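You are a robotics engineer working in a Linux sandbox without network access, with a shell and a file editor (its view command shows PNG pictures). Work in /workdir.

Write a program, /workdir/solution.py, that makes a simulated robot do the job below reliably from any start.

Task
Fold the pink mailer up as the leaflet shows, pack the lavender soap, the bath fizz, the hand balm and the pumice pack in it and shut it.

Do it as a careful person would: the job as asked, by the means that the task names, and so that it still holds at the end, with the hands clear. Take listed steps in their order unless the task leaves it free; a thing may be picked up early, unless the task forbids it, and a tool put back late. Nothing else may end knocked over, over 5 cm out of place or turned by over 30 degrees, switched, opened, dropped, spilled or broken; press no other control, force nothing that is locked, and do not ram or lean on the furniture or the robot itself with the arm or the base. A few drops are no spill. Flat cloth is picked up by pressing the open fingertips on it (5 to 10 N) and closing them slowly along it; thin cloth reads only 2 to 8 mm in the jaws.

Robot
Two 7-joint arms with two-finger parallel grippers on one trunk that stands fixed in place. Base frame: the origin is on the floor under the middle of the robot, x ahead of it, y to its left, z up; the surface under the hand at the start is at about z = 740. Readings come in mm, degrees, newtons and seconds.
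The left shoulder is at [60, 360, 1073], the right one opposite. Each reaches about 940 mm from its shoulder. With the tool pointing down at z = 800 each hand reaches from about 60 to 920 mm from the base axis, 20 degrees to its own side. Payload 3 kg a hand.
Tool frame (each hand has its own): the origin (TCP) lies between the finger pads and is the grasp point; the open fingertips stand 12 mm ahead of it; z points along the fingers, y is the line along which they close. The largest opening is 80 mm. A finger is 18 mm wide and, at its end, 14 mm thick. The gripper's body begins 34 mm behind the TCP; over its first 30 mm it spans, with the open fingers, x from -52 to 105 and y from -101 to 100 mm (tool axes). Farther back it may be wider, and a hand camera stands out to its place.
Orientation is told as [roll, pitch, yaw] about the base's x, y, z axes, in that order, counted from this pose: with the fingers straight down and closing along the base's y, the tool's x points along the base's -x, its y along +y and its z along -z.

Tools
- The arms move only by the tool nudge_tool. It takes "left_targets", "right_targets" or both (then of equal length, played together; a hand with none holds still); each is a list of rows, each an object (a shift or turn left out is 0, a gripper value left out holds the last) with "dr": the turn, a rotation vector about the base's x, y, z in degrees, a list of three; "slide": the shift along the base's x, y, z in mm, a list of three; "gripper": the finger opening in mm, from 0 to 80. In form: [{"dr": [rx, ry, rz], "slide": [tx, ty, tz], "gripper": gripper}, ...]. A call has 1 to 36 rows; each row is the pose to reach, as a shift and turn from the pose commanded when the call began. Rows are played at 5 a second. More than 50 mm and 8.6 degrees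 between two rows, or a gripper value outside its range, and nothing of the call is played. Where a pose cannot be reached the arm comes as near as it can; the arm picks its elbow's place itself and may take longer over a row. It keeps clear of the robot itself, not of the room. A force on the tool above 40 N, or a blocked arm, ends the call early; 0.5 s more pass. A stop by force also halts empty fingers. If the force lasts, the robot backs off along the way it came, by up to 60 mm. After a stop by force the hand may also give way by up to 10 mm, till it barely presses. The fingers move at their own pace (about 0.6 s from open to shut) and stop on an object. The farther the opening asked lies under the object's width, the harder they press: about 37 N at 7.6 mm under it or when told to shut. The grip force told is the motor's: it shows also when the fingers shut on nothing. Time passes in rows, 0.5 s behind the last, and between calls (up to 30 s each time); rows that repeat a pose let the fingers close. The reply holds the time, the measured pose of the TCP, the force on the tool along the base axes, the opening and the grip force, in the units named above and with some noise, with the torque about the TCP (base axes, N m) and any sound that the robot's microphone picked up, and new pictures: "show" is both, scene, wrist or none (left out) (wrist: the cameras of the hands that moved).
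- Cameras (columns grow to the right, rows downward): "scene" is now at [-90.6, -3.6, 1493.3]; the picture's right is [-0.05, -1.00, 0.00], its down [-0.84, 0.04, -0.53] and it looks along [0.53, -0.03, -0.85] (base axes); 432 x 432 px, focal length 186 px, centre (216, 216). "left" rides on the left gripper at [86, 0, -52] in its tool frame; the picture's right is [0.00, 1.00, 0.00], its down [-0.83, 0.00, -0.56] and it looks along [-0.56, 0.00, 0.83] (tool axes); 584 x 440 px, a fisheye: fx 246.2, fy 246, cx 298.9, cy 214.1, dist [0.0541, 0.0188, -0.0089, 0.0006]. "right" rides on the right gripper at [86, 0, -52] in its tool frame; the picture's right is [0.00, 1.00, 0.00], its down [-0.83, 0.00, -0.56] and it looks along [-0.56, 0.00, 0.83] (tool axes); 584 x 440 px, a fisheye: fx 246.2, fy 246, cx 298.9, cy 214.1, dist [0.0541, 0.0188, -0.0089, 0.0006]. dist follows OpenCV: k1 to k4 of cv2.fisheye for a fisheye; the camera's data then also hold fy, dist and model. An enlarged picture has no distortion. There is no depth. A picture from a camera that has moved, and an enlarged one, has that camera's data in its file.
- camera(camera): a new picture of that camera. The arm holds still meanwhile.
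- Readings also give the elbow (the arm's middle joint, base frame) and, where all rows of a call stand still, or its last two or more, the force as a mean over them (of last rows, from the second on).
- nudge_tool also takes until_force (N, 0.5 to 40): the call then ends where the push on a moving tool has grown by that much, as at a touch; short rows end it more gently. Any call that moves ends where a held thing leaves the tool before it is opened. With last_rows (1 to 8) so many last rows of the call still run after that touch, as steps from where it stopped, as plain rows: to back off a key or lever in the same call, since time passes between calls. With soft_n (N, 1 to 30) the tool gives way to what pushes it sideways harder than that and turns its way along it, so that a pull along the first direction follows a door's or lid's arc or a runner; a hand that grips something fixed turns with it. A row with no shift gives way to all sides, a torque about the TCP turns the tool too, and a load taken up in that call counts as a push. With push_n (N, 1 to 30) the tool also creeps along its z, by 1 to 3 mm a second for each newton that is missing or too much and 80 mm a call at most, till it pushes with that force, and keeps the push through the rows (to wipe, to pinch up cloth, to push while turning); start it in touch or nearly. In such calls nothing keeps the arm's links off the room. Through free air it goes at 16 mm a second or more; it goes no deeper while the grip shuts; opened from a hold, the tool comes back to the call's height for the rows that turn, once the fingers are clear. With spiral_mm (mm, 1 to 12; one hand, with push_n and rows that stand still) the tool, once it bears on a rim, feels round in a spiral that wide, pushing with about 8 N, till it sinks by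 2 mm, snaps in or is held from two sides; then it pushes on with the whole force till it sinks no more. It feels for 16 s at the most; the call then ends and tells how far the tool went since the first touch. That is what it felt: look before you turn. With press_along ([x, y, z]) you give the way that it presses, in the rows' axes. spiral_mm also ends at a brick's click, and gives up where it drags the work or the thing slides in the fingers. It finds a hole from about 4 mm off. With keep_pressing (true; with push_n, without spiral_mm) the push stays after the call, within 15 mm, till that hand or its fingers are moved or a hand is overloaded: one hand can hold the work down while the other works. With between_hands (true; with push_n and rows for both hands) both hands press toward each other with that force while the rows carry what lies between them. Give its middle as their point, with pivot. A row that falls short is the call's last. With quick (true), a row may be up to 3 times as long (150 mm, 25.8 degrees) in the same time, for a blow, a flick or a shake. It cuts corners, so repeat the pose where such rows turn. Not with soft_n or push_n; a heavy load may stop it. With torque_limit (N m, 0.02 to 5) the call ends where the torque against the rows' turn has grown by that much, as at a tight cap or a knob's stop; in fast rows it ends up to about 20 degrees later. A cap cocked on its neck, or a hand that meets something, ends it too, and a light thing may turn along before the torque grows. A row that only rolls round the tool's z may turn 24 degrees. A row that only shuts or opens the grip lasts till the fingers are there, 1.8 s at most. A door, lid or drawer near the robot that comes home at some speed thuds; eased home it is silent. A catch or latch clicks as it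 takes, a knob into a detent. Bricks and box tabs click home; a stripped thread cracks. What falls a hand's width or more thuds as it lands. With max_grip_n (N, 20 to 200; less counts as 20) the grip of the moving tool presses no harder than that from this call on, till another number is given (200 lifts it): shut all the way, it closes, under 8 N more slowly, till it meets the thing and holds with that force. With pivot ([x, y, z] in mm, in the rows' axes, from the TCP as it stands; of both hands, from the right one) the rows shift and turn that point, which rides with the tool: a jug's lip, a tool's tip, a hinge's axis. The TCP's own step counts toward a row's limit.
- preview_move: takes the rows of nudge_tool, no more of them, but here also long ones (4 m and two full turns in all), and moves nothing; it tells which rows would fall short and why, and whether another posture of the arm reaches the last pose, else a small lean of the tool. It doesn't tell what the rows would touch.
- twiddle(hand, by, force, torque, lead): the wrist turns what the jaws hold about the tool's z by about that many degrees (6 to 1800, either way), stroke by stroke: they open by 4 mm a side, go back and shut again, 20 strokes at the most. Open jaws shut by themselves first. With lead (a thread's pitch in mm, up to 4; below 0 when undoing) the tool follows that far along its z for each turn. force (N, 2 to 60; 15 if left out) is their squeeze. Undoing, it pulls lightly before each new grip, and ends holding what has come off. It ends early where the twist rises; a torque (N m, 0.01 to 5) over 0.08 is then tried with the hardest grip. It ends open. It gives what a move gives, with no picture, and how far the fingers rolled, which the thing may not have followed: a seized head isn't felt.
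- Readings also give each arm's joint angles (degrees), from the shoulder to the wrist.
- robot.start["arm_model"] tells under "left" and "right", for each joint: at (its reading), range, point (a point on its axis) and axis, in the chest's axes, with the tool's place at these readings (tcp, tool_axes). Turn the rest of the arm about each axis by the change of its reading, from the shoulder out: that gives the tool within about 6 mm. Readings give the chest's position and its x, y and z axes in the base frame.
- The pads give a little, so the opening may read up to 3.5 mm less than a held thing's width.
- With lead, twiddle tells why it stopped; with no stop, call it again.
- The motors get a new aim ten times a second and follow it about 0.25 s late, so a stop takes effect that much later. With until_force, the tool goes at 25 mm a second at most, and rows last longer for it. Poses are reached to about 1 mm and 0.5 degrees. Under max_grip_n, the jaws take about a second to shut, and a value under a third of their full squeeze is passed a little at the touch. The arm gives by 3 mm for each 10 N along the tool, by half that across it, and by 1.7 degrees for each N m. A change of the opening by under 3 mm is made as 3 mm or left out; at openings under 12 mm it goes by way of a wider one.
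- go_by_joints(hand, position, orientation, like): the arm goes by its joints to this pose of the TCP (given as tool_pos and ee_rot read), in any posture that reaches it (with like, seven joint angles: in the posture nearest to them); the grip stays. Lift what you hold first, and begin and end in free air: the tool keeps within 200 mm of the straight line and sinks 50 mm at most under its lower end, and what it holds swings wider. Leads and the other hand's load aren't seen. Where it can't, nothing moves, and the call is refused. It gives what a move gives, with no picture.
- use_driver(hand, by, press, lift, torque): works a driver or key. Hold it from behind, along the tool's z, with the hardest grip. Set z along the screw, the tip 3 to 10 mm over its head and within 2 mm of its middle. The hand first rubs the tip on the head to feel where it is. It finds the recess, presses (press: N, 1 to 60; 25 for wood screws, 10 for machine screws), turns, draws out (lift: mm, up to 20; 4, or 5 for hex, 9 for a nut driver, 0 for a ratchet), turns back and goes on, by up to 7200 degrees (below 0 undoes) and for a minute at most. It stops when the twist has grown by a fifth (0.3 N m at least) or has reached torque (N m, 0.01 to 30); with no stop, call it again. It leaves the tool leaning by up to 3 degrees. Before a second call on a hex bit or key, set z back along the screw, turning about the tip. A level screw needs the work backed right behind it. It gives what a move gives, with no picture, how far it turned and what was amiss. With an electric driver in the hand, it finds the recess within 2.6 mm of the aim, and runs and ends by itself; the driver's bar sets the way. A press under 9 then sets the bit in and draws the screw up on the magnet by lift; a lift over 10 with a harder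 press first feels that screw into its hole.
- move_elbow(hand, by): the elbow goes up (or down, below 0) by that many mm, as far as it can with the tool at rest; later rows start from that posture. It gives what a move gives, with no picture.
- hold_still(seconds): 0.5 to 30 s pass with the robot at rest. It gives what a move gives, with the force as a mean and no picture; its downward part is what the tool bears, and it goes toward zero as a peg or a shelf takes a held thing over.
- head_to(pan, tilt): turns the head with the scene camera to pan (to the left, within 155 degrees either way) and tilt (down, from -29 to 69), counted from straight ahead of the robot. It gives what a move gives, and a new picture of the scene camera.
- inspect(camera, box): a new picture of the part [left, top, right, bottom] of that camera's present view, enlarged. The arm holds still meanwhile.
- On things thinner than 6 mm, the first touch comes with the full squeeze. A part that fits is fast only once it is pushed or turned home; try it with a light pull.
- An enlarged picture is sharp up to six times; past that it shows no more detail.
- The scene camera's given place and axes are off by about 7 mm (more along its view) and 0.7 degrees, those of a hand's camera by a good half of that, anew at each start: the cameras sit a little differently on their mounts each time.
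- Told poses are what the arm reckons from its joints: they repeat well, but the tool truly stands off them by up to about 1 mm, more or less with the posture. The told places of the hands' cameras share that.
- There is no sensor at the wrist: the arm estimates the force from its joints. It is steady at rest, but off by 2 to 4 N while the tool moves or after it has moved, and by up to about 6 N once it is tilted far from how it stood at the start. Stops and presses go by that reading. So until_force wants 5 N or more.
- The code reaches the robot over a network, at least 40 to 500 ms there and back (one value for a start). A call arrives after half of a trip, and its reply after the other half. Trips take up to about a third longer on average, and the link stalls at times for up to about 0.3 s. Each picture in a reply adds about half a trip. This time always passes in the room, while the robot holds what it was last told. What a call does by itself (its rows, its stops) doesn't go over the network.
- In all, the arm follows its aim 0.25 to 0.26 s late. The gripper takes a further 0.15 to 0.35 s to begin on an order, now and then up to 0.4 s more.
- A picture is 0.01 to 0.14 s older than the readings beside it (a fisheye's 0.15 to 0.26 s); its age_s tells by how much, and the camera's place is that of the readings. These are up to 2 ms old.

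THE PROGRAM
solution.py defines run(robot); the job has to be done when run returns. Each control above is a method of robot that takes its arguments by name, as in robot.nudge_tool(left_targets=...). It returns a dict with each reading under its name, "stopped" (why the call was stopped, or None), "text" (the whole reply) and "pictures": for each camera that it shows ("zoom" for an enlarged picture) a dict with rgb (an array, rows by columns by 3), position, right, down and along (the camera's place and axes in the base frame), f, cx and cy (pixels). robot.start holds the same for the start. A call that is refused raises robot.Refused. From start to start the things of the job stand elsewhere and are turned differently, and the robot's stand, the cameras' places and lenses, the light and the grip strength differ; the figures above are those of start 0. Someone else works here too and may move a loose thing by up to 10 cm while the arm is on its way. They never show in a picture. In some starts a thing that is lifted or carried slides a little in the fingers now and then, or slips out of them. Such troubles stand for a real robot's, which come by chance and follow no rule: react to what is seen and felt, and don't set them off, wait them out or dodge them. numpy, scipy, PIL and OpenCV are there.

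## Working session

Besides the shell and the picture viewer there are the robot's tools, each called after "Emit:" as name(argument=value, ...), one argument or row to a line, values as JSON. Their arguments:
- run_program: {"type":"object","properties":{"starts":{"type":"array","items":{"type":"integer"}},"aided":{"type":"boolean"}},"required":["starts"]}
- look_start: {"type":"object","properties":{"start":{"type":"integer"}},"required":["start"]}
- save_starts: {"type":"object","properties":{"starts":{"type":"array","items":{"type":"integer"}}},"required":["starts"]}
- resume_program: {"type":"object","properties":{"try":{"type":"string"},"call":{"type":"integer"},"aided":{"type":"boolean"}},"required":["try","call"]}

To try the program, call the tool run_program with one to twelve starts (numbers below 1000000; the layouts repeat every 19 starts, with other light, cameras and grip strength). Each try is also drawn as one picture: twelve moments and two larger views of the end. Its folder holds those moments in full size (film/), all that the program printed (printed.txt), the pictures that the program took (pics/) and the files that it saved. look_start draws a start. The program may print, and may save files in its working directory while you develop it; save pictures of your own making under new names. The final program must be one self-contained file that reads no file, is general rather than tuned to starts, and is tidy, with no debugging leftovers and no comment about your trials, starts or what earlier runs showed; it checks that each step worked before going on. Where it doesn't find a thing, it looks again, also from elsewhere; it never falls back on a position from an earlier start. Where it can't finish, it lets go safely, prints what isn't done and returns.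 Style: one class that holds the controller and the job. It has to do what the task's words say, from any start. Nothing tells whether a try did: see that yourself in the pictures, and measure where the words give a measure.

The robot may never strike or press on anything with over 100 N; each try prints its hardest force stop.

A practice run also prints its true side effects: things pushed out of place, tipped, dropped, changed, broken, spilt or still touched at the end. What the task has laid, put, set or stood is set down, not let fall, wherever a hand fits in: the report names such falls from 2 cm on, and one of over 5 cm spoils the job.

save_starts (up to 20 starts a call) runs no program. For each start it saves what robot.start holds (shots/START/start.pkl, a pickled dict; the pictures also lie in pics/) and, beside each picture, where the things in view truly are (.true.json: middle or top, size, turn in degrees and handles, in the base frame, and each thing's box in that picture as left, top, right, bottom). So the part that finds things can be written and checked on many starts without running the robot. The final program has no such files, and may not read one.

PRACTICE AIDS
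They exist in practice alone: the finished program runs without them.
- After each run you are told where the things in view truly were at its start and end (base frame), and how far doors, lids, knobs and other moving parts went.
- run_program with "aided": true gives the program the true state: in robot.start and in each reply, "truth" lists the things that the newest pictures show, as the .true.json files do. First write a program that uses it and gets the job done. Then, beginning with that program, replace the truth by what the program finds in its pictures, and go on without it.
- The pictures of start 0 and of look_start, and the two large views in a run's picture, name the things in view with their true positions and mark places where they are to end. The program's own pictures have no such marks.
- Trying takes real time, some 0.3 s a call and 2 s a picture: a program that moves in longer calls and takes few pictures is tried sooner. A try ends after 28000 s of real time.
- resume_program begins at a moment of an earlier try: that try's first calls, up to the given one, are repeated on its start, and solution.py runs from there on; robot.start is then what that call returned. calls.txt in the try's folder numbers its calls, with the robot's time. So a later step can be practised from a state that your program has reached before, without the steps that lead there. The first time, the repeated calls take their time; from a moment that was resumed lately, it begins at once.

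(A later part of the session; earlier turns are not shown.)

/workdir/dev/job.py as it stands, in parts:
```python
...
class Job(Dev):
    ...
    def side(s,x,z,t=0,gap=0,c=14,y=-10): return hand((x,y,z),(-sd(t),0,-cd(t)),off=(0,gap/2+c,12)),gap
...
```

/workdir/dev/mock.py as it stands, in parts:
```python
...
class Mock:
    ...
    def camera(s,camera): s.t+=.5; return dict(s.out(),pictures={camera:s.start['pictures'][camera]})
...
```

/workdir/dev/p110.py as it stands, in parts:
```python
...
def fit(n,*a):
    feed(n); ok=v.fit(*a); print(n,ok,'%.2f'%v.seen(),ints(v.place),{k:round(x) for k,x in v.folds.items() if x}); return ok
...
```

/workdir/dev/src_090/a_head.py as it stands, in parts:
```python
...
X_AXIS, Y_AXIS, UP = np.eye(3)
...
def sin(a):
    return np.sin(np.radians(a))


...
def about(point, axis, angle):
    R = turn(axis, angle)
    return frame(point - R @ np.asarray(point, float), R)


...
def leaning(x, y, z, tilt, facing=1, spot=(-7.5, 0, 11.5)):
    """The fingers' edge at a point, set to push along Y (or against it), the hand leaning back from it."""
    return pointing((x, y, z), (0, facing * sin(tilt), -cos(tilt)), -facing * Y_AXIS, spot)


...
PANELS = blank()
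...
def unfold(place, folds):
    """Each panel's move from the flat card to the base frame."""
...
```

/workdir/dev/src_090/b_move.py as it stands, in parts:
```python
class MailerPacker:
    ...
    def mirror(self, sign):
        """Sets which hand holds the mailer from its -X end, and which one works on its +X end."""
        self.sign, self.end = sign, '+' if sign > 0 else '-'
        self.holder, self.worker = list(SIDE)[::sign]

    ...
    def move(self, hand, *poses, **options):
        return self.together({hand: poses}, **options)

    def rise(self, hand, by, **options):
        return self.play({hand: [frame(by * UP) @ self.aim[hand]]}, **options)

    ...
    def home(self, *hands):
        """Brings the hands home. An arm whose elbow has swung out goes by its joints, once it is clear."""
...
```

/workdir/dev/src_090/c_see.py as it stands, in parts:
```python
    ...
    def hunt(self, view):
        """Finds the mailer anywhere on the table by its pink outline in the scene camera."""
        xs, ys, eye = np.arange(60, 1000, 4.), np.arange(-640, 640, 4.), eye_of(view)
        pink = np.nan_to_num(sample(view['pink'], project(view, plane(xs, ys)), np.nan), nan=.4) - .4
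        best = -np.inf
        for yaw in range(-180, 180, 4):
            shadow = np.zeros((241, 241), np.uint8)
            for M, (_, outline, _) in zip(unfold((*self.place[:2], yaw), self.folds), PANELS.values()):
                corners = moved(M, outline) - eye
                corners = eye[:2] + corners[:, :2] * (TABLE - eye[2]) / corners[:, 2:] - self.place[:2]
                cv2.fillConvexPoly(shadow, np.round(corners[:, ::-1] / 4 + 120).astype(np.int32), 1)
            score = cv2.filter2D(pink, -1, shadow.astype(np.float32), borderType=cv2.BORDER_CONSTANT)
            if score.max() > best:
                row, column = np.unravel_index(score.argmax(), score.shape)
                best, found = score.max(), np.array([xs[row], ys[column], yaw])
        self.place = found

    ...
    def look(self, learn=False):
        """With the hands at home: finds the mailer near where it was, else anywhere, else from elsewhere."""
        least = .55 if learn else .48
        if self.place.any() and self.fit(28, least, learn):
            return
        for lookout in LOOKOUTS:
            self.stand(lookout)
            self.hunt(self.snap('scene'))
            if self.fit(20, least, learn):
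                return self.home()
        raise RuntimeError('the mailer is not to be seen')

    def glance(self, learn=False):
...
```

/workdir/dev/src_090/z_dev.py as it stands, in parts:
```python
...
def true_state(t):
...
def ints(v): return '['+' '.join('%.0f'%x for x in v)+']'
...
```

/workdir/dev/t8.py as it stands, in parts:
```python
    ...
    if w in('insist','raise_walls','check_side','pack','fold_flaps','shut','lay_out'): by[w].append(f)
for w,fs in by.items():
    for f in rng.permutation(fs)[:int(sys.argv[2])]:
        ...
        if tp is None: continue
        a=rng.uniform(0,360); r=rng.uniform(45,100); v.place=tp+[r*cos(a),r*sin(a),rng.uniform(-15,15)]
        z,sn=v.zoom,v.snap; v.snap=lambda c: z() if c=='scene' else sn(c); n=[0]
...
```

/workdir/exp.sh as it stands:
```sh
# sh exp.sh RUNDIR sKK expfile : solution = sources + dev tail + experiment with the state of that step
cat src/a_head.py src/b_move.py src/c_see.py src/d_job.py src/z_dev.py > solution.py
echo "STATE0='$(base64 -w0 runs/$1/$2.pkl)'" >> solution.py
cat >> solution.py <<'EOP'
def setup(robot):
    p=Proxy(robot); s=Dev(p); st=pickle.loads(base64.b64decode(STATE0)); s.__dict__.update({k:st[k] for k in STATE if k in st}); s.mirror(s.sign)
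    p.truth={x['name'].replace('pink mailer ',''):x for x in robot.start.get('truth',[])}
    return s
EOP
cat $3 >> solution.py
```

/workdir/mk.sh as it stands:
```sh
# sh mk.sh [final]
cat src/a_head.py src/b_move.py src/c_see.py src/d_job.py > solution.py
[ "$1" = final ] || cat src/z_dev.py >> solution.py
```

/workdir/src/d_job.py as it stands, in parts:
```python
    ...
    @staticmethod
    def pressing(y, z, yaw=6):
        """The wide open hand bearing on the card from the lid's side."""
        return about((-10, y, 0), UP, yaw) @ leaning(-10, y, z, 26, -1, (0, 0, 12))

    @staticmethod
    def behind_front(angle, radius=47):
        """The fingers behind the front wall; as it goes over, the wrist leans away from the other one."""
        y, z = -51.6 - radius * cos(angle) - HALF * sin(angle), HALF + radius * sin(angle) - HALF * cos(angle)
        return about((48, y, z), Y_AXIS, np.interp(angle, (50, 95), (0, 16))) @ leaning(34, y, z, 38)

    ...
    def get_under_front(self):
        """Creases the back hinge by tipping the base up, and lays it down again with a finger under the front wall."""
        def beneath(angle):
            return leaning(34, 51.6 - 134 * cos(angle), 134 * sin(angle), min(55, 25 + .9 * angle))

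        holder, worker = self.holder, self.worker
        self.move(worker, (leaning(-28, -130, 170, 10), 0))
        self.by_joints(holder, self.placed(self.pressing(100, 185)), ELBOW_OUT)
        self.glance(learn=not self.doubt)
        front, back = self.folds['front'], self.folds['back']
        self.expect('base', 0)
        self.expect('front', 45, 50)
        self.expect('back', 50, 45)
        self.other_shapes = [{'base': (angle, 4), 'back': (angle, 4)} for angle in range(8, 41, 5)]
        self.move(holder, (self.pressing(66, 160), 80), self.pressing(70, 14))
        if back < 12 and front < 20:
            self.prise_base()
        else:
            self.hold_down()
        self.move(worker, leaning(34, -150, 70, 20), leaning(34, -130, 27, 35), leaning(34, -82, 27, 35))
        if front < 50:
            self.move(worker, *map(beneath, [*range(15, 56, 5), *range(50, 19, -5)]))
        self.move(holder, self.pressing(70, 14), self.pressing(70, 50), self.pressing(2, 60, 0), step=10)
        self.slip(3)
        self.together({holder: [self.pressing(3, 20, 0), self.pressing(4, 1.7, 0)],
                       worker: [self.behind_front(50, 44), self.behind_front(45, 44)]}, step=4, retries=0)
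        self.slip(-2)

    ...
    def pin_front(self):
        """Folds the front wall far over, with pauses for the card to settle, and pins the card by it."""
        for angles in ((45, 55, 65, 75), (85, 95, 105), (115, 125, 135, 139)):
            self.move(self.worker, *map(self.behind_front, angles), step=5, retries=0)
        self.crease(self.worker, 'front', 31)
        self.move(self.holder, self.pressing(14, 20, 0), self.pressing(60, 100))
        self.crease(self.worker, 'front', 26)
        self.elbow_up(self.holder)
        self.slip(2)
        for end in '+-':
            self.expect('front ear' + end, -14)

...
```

```bash
cd /workdir && python3 - <<'E'
p='src/c_see.py'; s=open(p).read()
s=s.replace('''        """Finds the mailer anywhere on the table by its pink outline in the scene camera."""''','''        """Finds the mailer anywhere on the table, in any likely shape, by its pink outline in the scene camera."""''')
s=s.replace('''        for yaw in range(-180, 180, 4):
            shadow = np.zeros((241, 241), np.uint8)
            for M, (_, outline, _) in zip(unfold((*self.place[:2], yaw), self.folds), PANELS.values()):
''','''        for shape, yaw in itertools.product([{}] + self.other_shapes, range(-180, 180, 4)):
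            folds = {**self.folds, **{name: angle for name, (angle, _) in shape.items()}}
            shadow = np.zeros((241, 241), np.uint8)
            for M, (_, outline, _) in zip(unfold((*self.place[:2], yaw), folds), PANELS.values()):
''')
s=s.replace('''        least = .55 if learn else .48
        if self.place.any() and self.fit(28, least, learn):
            return
''','''        least, last = .55 if learn else .48, self.place
        if last.any() and self.fit(28, least, learn):
            return
''')
s=s.replace('''                return self.home()
        raise RuntimeError('the mailer is not to be seen')''','''                return self.home()
            self.place = last
        raise RuntimeError('the mailer is not to be seen')''')
open(p,'w').write(s)
p='src/d_job.py'; s=open(p).read()
s=s.replace('''        self.other_shapes = [{'base': (angle, 4), 'back': (angle, 4)} for angle in range(8, 41, 5)]
''','''        self.other_shapes = [{'base': (angle, 4), 'back': (angle, 4)} for angle in range(8, 41, 5)]
        self.other_shapes.append({'front': (82, 20), 'back': (78, 20)})
''')
open(p,'w').write(s)
E
sed -i "s/        a=rng.uniform(0,360)/        if w in('insist','raise_walls') and len(v.other_shapes)==7: v.other_shapes.append({'front': (82, 20), 'back': (78, 20)})\n        a=rng.uniform(0,360)/; s/^for w,fs in by.items():/for w,fs in by.items():\n    if len(sys.argv)>4 and w not in sys.argv[4:]: continue/" dev/t8.py
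export OMP_NUM_THREADS=1; (python3 dev/t8.py 1 16 1 raise_walls > /tmp/a.txt &  python3 dev/t8.py 2 16 1 insist > /tmp/b.txt; wait); cat /tmp/a.txt /tmp/b.txt; python3 dev/p110.py | tail -3; grep -h "raise_walls.*ok=" runs/08[13]*/log.txt | cut -c1-150 | head -30
```

```text
raise_walls ok(1,14s) ok(1,15s) ok(1,16s) ok(1,15s) ok(1,14s) ok(1,12s) ok(1,13s) ok(0,1s) ok(1,12s) ok(1,13s) ok(1,11s) ok(1,14s) ok(1,15s) ok(1,14s) ok(1,10s) ok(1,13s)
insist ok(1,2s) ok(0,6s) ok(1,20s) ok(1,1s) ok(1,19s) ok(1,2s) ok(1,1s) ok(1,1s) ok(1,1s) ok(1,1s) ok(1,1s) ok(0,6s) ok(1,18s) ok(1,1s) ok(1,13s) ok(1,1s)
163 False 0.46 [456 40 179] {'front': 45, 'back': 50}
hunt [460 -12 176]
168 True 0.86 [457 -9 178] {'base': 18, 'front': 44, 'back': 18}
# f07 raise_walls:1029 ok=1 seen 0.83 n513 cpu0.7 at[525 42 175] err[-0.3 -0.4 -0.0] fr=88/88(0.7) ba=78/?(0.8) li=-9/-10(0.3)
# f07 raise_walls:1029 ok=1 seen 0.81 n464 cpu0.5 at[448 36 172] err[0.3 1.0 -0.2] fr=89/88(0.7) ba=80/80(0.8) li=-9/-11(0.3)
# f11 raise_walls:1029 ok=1 seen 0.83 n502 cpu0.6 at[485 12 177] err[0.0 -0.5 0.3] fr=87/89(0.6) ba=77/78(0.8) li=-9/-10(0.2)
# f07 raise_walls:1029 ok=1 seen 0.74 n508 cpu0.6 at[454 -38 4] err[-0.9 -0.0 -0.2] fr=85/88(0.4) ba=79/79(0.8) li=-9/-10(0.2)
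# f07 raise_walls:1029 ok=1 seen 0.83 n460 cpu0.5 at[455 38 -183] err[0.8 -1.0 0.1] fr=88/88(0.7) ba=78/78(0.8) li=-8/-10(0.2)
# f07 raise_walls:1029 ok=1 seen 0.81 n418 cpu0.5 at[422 50 -181] err[0.9 0.4 -0.1] fr=89/88(0.7) ba=78/78(0.8) li=-8/-9(0.2)
# f07 raise_walls:1029 ok=1 seen 0.75 n473 cpu0.8 at[457 -37 2] err[0.3 1.0 -0.1] fr=86/89(0.6) ba=80/80(0.8) li=-11/-12(0.2)
# f07 raise_walls:1029 ok=1 seen 0.76 n498 cpu0.5 at[463 -46 9] err[-0.0 0.2 0.0] fr=88/88(0.7) ba=79/79(0.8) li=-9/-10(0.2)
# f08 raise_walls:1029 ok=1 seen 0.82 n497 cpu0.6 at[449 32 174] err[0.9 0.0 0.4] fr=82/82(0.7) ba=80/80(0.8) li=-10/-11(0.2)
# f07 raise_walls:1029 ok=1 seen 0.83 n424 cpu0.5 at[432 42 -184] err[1.1 1.0 -0.2] fr=89/90(0.6) ba=79/80(0.8) li=-10/-12(0.3)
# f07 raise_walls:1029 ok=1 seen 0.74 n525 cpu0.6 at[489 -38 2] err[-0.3 0.8 0.2] fr=84/88(0.5) ba=79/79(0.6) li=-10/-11(0.1)
# f07 raise_walls:1029 ok=1 seen 0.68 n466 cpu0.7 at[424 -40 3] err[0.1 0.8 0.3] fr=83/88(0.4) ba=81/81(0.8) li=-11/-11(0.2)
# f08 raise_walls:1033 ok=1 seen 0.61 n533 cpu2.6 at[525 40 174] err[0.9 -0.0 0.1] fr=87/88(0.5) ba=79/79(0.0) li=-10/-11(0.2)
# f11 raise_walls:1033 ok=1 seen 0.83 n421 cpu0.7 at[425 32 -184] err[-0.5 0.6 0.3] fr=89/90(0.7) ba=76/77(0.8) li=-9/-10(0.2)
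# f08 raise_walls:1033 ok=1 seen 0.79 n451 cpu0.7 at[452 41 176] err[-0.3 0.2 -0.1] fr=89/90(0.6) ba=79/79(0.8) li=-12/-13(0.2)
# f09 raise_walls:1033 ok=1 seen 0.77 n515 cpu0.7 at[501 -36 2] err[0.5 -0.0 0.2] fr=85/89(0.6) ba=79/79(0.8) li=-10/-10(0.1)
# f07 raise_walls:1033 ok=1 seen 0.82 n441 cpu0.8 at[438 38 -182] err[0.2 0.1 0.1] fr=89/90(0.6) ba=78/79(0.8) li=-10/-11(0.2)
# f07 raise_walls:1033 ok=1 seen 0.75 n513 cpu0.7 at[479 -46 8] err[-1.1 -1.6 -0.2] fr=88/88(0.7) ba=80/80(0.8) li=-11/-12(0.2)
# f07 raise_walls:1033 ok=1 seen 0.82 n474 cpu0.7 at[466 41 175] err[1.0 0.1 -0.1] fr=89/90(0.7) ba=78/79(0.8) li=-11/-12(0.2)
# f08 raise_walls:1033 ok=1 seen 0.82 n507 cpu0.7 at[486 44 175] err[0.7 0.1 -0.2] fr=89/89(0.7) ba=78/78(0.8) li=-10/-11(0.2)
# f11 raise_walls:1033 ok=1 seen 0.74 n455 cpu0.5 at[459 -22 6] err[1.5 0.2 -0.1] fr=87/89(0.5) ba=77/77(0.8) li=-10/-11(0.1)
# f08 raise_walls:1033 ok=1 seen 0.77 n486 cpu0.5 at[456 37 -184] err[0.3 -1.3 -0.1] fr=86/89(0.4) ba=77/78(0.8) li=-9/-10(0.2)
# f07 raise_walls:1033 ok=1 seen 0.81 n446 cpu0.7 at[446 47 -181] err[0.8 0.4 -0.3] fr=89/89(0.6) ba=78/78(0.8) li=-8/-10(0.2)
# f13 raise_walls:1033 ok=1 seen 0.69 n515 cpu0.6 at[467 -0 12] err[1.8 1.0 0.2] fr=71/89(0.4) ba=77/77(0.8) li=-11/-12(0.1)
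```

```bash
cd /workdir && cat > dev/e12.py <<'E'
def run(robot):
    s=setup(robot); s.mirror(-1); h,w=s.holder,s.worker
    def truth():
        tp,tf=true_state(s.robot.truth); s.place=tp; return tf
    def press(y,z,yaw,lean): return about((-10,y,0),UP,yaw)@leaning(-10,y,z,lean,-1,(0,0,12))
    truth()
    for y,yaw,lean,force in VARIANTS:
        res=[]; fresh=True; z=3-9*(sin(26)-sin(lean))
        for k in range(CYCLES):
            try:
                if fresh:
                    st='back'; s.move(w,s.behind_front(45,50),step=8,retries=0); truth(); st='press'
                    s.move(h,press(y,z+9,yaw,lean),step=5,retries=0); truth(); s.move(h,press(y,z+8,yaw,lean),press(y,z,yaw,lean),step=3,retries=0); fresh=False
                    for _ in range(2): s.rise(h,-(force-s.reply[h+'_wrist_force'][2])/3.5,retries=0)
                tf=truth(); f=s.reply[h+'_wrist_force'][2]; st='fold'
                s.move(w,*map(s.behind_front,(45,55,65,75,85,95,105,115,125)),step=5,retries=0); st='unfold'
                s.move(w,*map(s.behind_front,(115,95,75,55,45)),step=8,retries=0)
                res.append('%.0f'%f)
            except RuntimeError as e:
                res.append('STOP-'+st+str(e)[14:25]); fresh=True; truth()
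        print(y,yaw,lean,force,*res,'ba',tf['back'],ints(s.place),ints(s.reply[h+'_joint angles']))
VARIANTS=[(8,0,26,14),(8,0,26,25),(8,0,19,14),(8,0,26,14)]; CYCLES=20
E
sh exp.sh 090_start110 s03 dev/e12.py
```

```text
(no output)
```

Emit:
resume_program(
  try="090_start110",
  call=119,
  aided=true,
)

```text
start 110: the program ran to its end; ended at 817 s after 180 calls; force stops 0; side effects: gift box is still touched; gift box lid is still touched; picture: runs/095_start110/film.png
truly, at the start (base frame, mm): pink mailer middle [414.0, 93.0, 741.0], turned 154.0 degrees; lavender soap middle [679.0, 302.0, 749.0], turned 72.0 degrees; pink mailer inside top [412.0, 90.0, 743.0], turned 154.0 degrees; bath fizz middle [484.0, 263.0, 749.0], turned 141.0 degrees; hand balm middle [589.0, -96.0, 749.0], turned 44.0 degrees; pumice pack middle [569.0, -265.0, 749.0], turned 128.0 degrees; pink mailer left lid wing middle [441.0, -98.0, 741.0], turned to 0.0 degrees (shut 90.0, open 0.0); pink mailer left back ear middle [485.0, -29.0, 741.0], turned to 0.0 degrees (shut 90.0, open 0.0); pink mailer left inner wall middle [586.0, 9.0, 741.0], turned to -0.0 degrees (shut 90.0, open 0.0); pink mailer left wall top middle [558.0, 23.0, 741.0], turned to -0.0 degrees (shut 90.0, open 0.0); pink mailer left outer wall middle [529.0, 37.0, 741.0], turned to -0.0 degrees (shut 90.0, open 0.0); pink mailer lid middle [344.0, -50.0, 741.0], turned to -0.0 degrees (shut 90.0, open 0.0); pink mailer tuck flap middle [311.0, -118.0, 741.0], turned to -0.0 degrees (shut 90.0, open 0.0); pink mailer back wall middle [379.0, 21.0, 741.0], turned to -0.0 degrees (shut 90.0, open 0.0); pink mailer front wall middle [449.0, 165.0, 741.0], turned to 0.0 degrees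 (shut 90.0, open 0.0); pink mailer right front ear middle [343.0, 216.0, 741.0], turned to -0.0 degrees (shut 90.0, open 0.0)
truly, at the end (base frame, mm): pink mailer middle [451.0, 30.0, 741.0], turned 178.0 degrees; lavender soap middle [612.0, 470.0, 749.0], turned -180.0 degrees; pink mailer inside top [451.0, 26.0, 743.0], turned 178.0 degrees; bath fizz middle [518.0, 470.0, 749.0], turned -180.0 degrees; hand balm middle [615.0, -469.0, 749.0], turned 0.0 degrees; pumice pack middle [520.0, -469.0, 749.0], turned 180.0 degrees; pink mailer front wall middle [453.0, 89.0, 769.0], turned to 74.1 degrees (shut 90.0, open 0.0); pink mailer back wall middle [449.0, -50.0, 748.0], turned to 13.8 degrees (shut 90.0, open 0.0); pink mailer left front ear middle [570.0, 85.0, 768.0], turned to -0.1 degrees (shut 90.0, open 0.0); pink mailer right outer wall middle [324.0, 34.0, 742.0], turned to 0.4 degrees (shut 90.0, open 0.0); pink mailer right back ear middle [331.0, -45.0, 748.0], turned to 0.1 degrees (shut 90.0, open 0.0); pink mailer right front ear middle [336.0, 93.0, 768.0], turned to -0.2 degrees (shut 90.0, open 0.0); pink mailer left outer wall middle [579.0, 26.0, 742.0], turned to 0.3 degrees (shut 90.0, open 0.0); pink mailer left back ear middle [566.0, -52.0, 748.0], turned to 0.0 degrees (shut 90.0, open 0.0); pink mailer lid middle [446.0, -126.0, 767.0], turned to -0.1 degrees (shut 90.0, open 0.0); pink mailer right wall top middle [291.0, 35.0, 742.0], turned to -0.0 degrees (shut 90.0, open 0.0)
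truly, parts that move: pink mailer left lid wing turns from 90 (shut) to 0 (open) degrees: 0 at the start, 0 to 0 on the way, 0 at the end; pink mailer left back ear turns from 90 (shut) to 0 (open) degrees: 0 at the start, 0 to 0 on the way, 0 at the end; pink mailer left inner wall turns from 90 (shut) to 0 (open) degrees: -0 at the start, -0 to -0 on the way, -0 at the end; pink mailer left wall top turns from 90 (shut) to 0 (open) degrees: -0 at the start, -0 to -0 on the way, -0 at the end; pink mailer left outer wall turns from 90 (shut) to 0 (open) degrees: -0 at the start, -0 to 0.9 on the way, 0.3 at the end; pink mailer lid turns from 90 (shut) to 0 (open) degrees: -0 at the start, -0.1 to 0.3 on the way, -0.1 at the end; pink mailer tuck flap turns from 90 (shut) to 0 (open) degrees: -0 at the start, -0 to -0 on the way, -0 at the end; pink mailer back wall turns from 90 (shut) to 0 (open) degrees: -0 at the start, -0 to 16.1 on the way, 13.8 at the end
8 0 26 14 17 14 14 15 15 15 14 14 15 14 15 14 15 15 14 14 14 14 13 13 ba 13.8 [453 41 178] [18 38 31 128 64 1 -112]
8 0 26 25 24 24 24 24 23 24 24 24 24 23 24 24 24 25 24 24 24 24 24 24 ba 13.5 [452 37 178] [17 38 31 128 66 1 -115]
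8 0 19 14 16 15 16 16 17 16 17 16 16 16 16 16 15 16 16 15 15 16 15 15 ba 16.1 [451 33 179] [35 33 14 129 53 7 -96]
8 0 26 14 16 16 16 16 17 16 17 16 16 16 16 16 16 16 16 16 16 16 16 15 ba 13.8 [451 30 178] [17 37 31 129 67 1 -116]
```

```bash
cd /workdir && python3 - <<'E'
p='src/d_job.py'; s=open(p).read()
s=s.replace('''    def pressing(y, z, yaw=6):
        """The wide open hand bearing on the card from the lid's side."""
        return about((-10, y, 0), UP, yaw) @ leaning(-10, y, z, 26, -1, (0, 0, 12))
''','''    def pressing(y, z, yaw=6, tilt=26):
        """The wide open hand bearing on the card from the lid's side."""
        return about((-10, y, 0), UP, yaw) @ leaning(-10, y, z, tilt, -1, (0, 0, 12))

    def on_base(self, y, z):
        """As pressing, but upright enough to keep the camera off the raised lid."""
        return self.pressing(y, z, 0, 19)
''')
s=s.replace("self.pressing(70, 50), self.pressing(2, 60, 0), step=10)","self.pressing(70, 50), self.on_base(2, 60), step=10)")
s=s.replace("[self.pressing(3, 20, 0), self.pressing(4, 1.7, 0)]","[self.on_base(3, 20), self.on_base(4, 0)]")
s=s.replace("self.move(self.holder, self.pressing(14, 20, 0), self.pressing(60, 100))","self.move(self.holder, self.on_base(14, 20), self.pressing(60, 100))")
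open(p,'w').write(s)
E
sh mk.sh; sed -i 's/^LAST=99/LAST=4/' solution.py; tail -4 solution.py
```

```text
        return steps[:LAST] if not RESUME else steps
LAST=4
def run(robot):
    p=Proxy(robot); Dev(p).run(); log('== end call %d t=%.0f'%(p.calls,p.t)); print('t=%.0f'%p.t)
```

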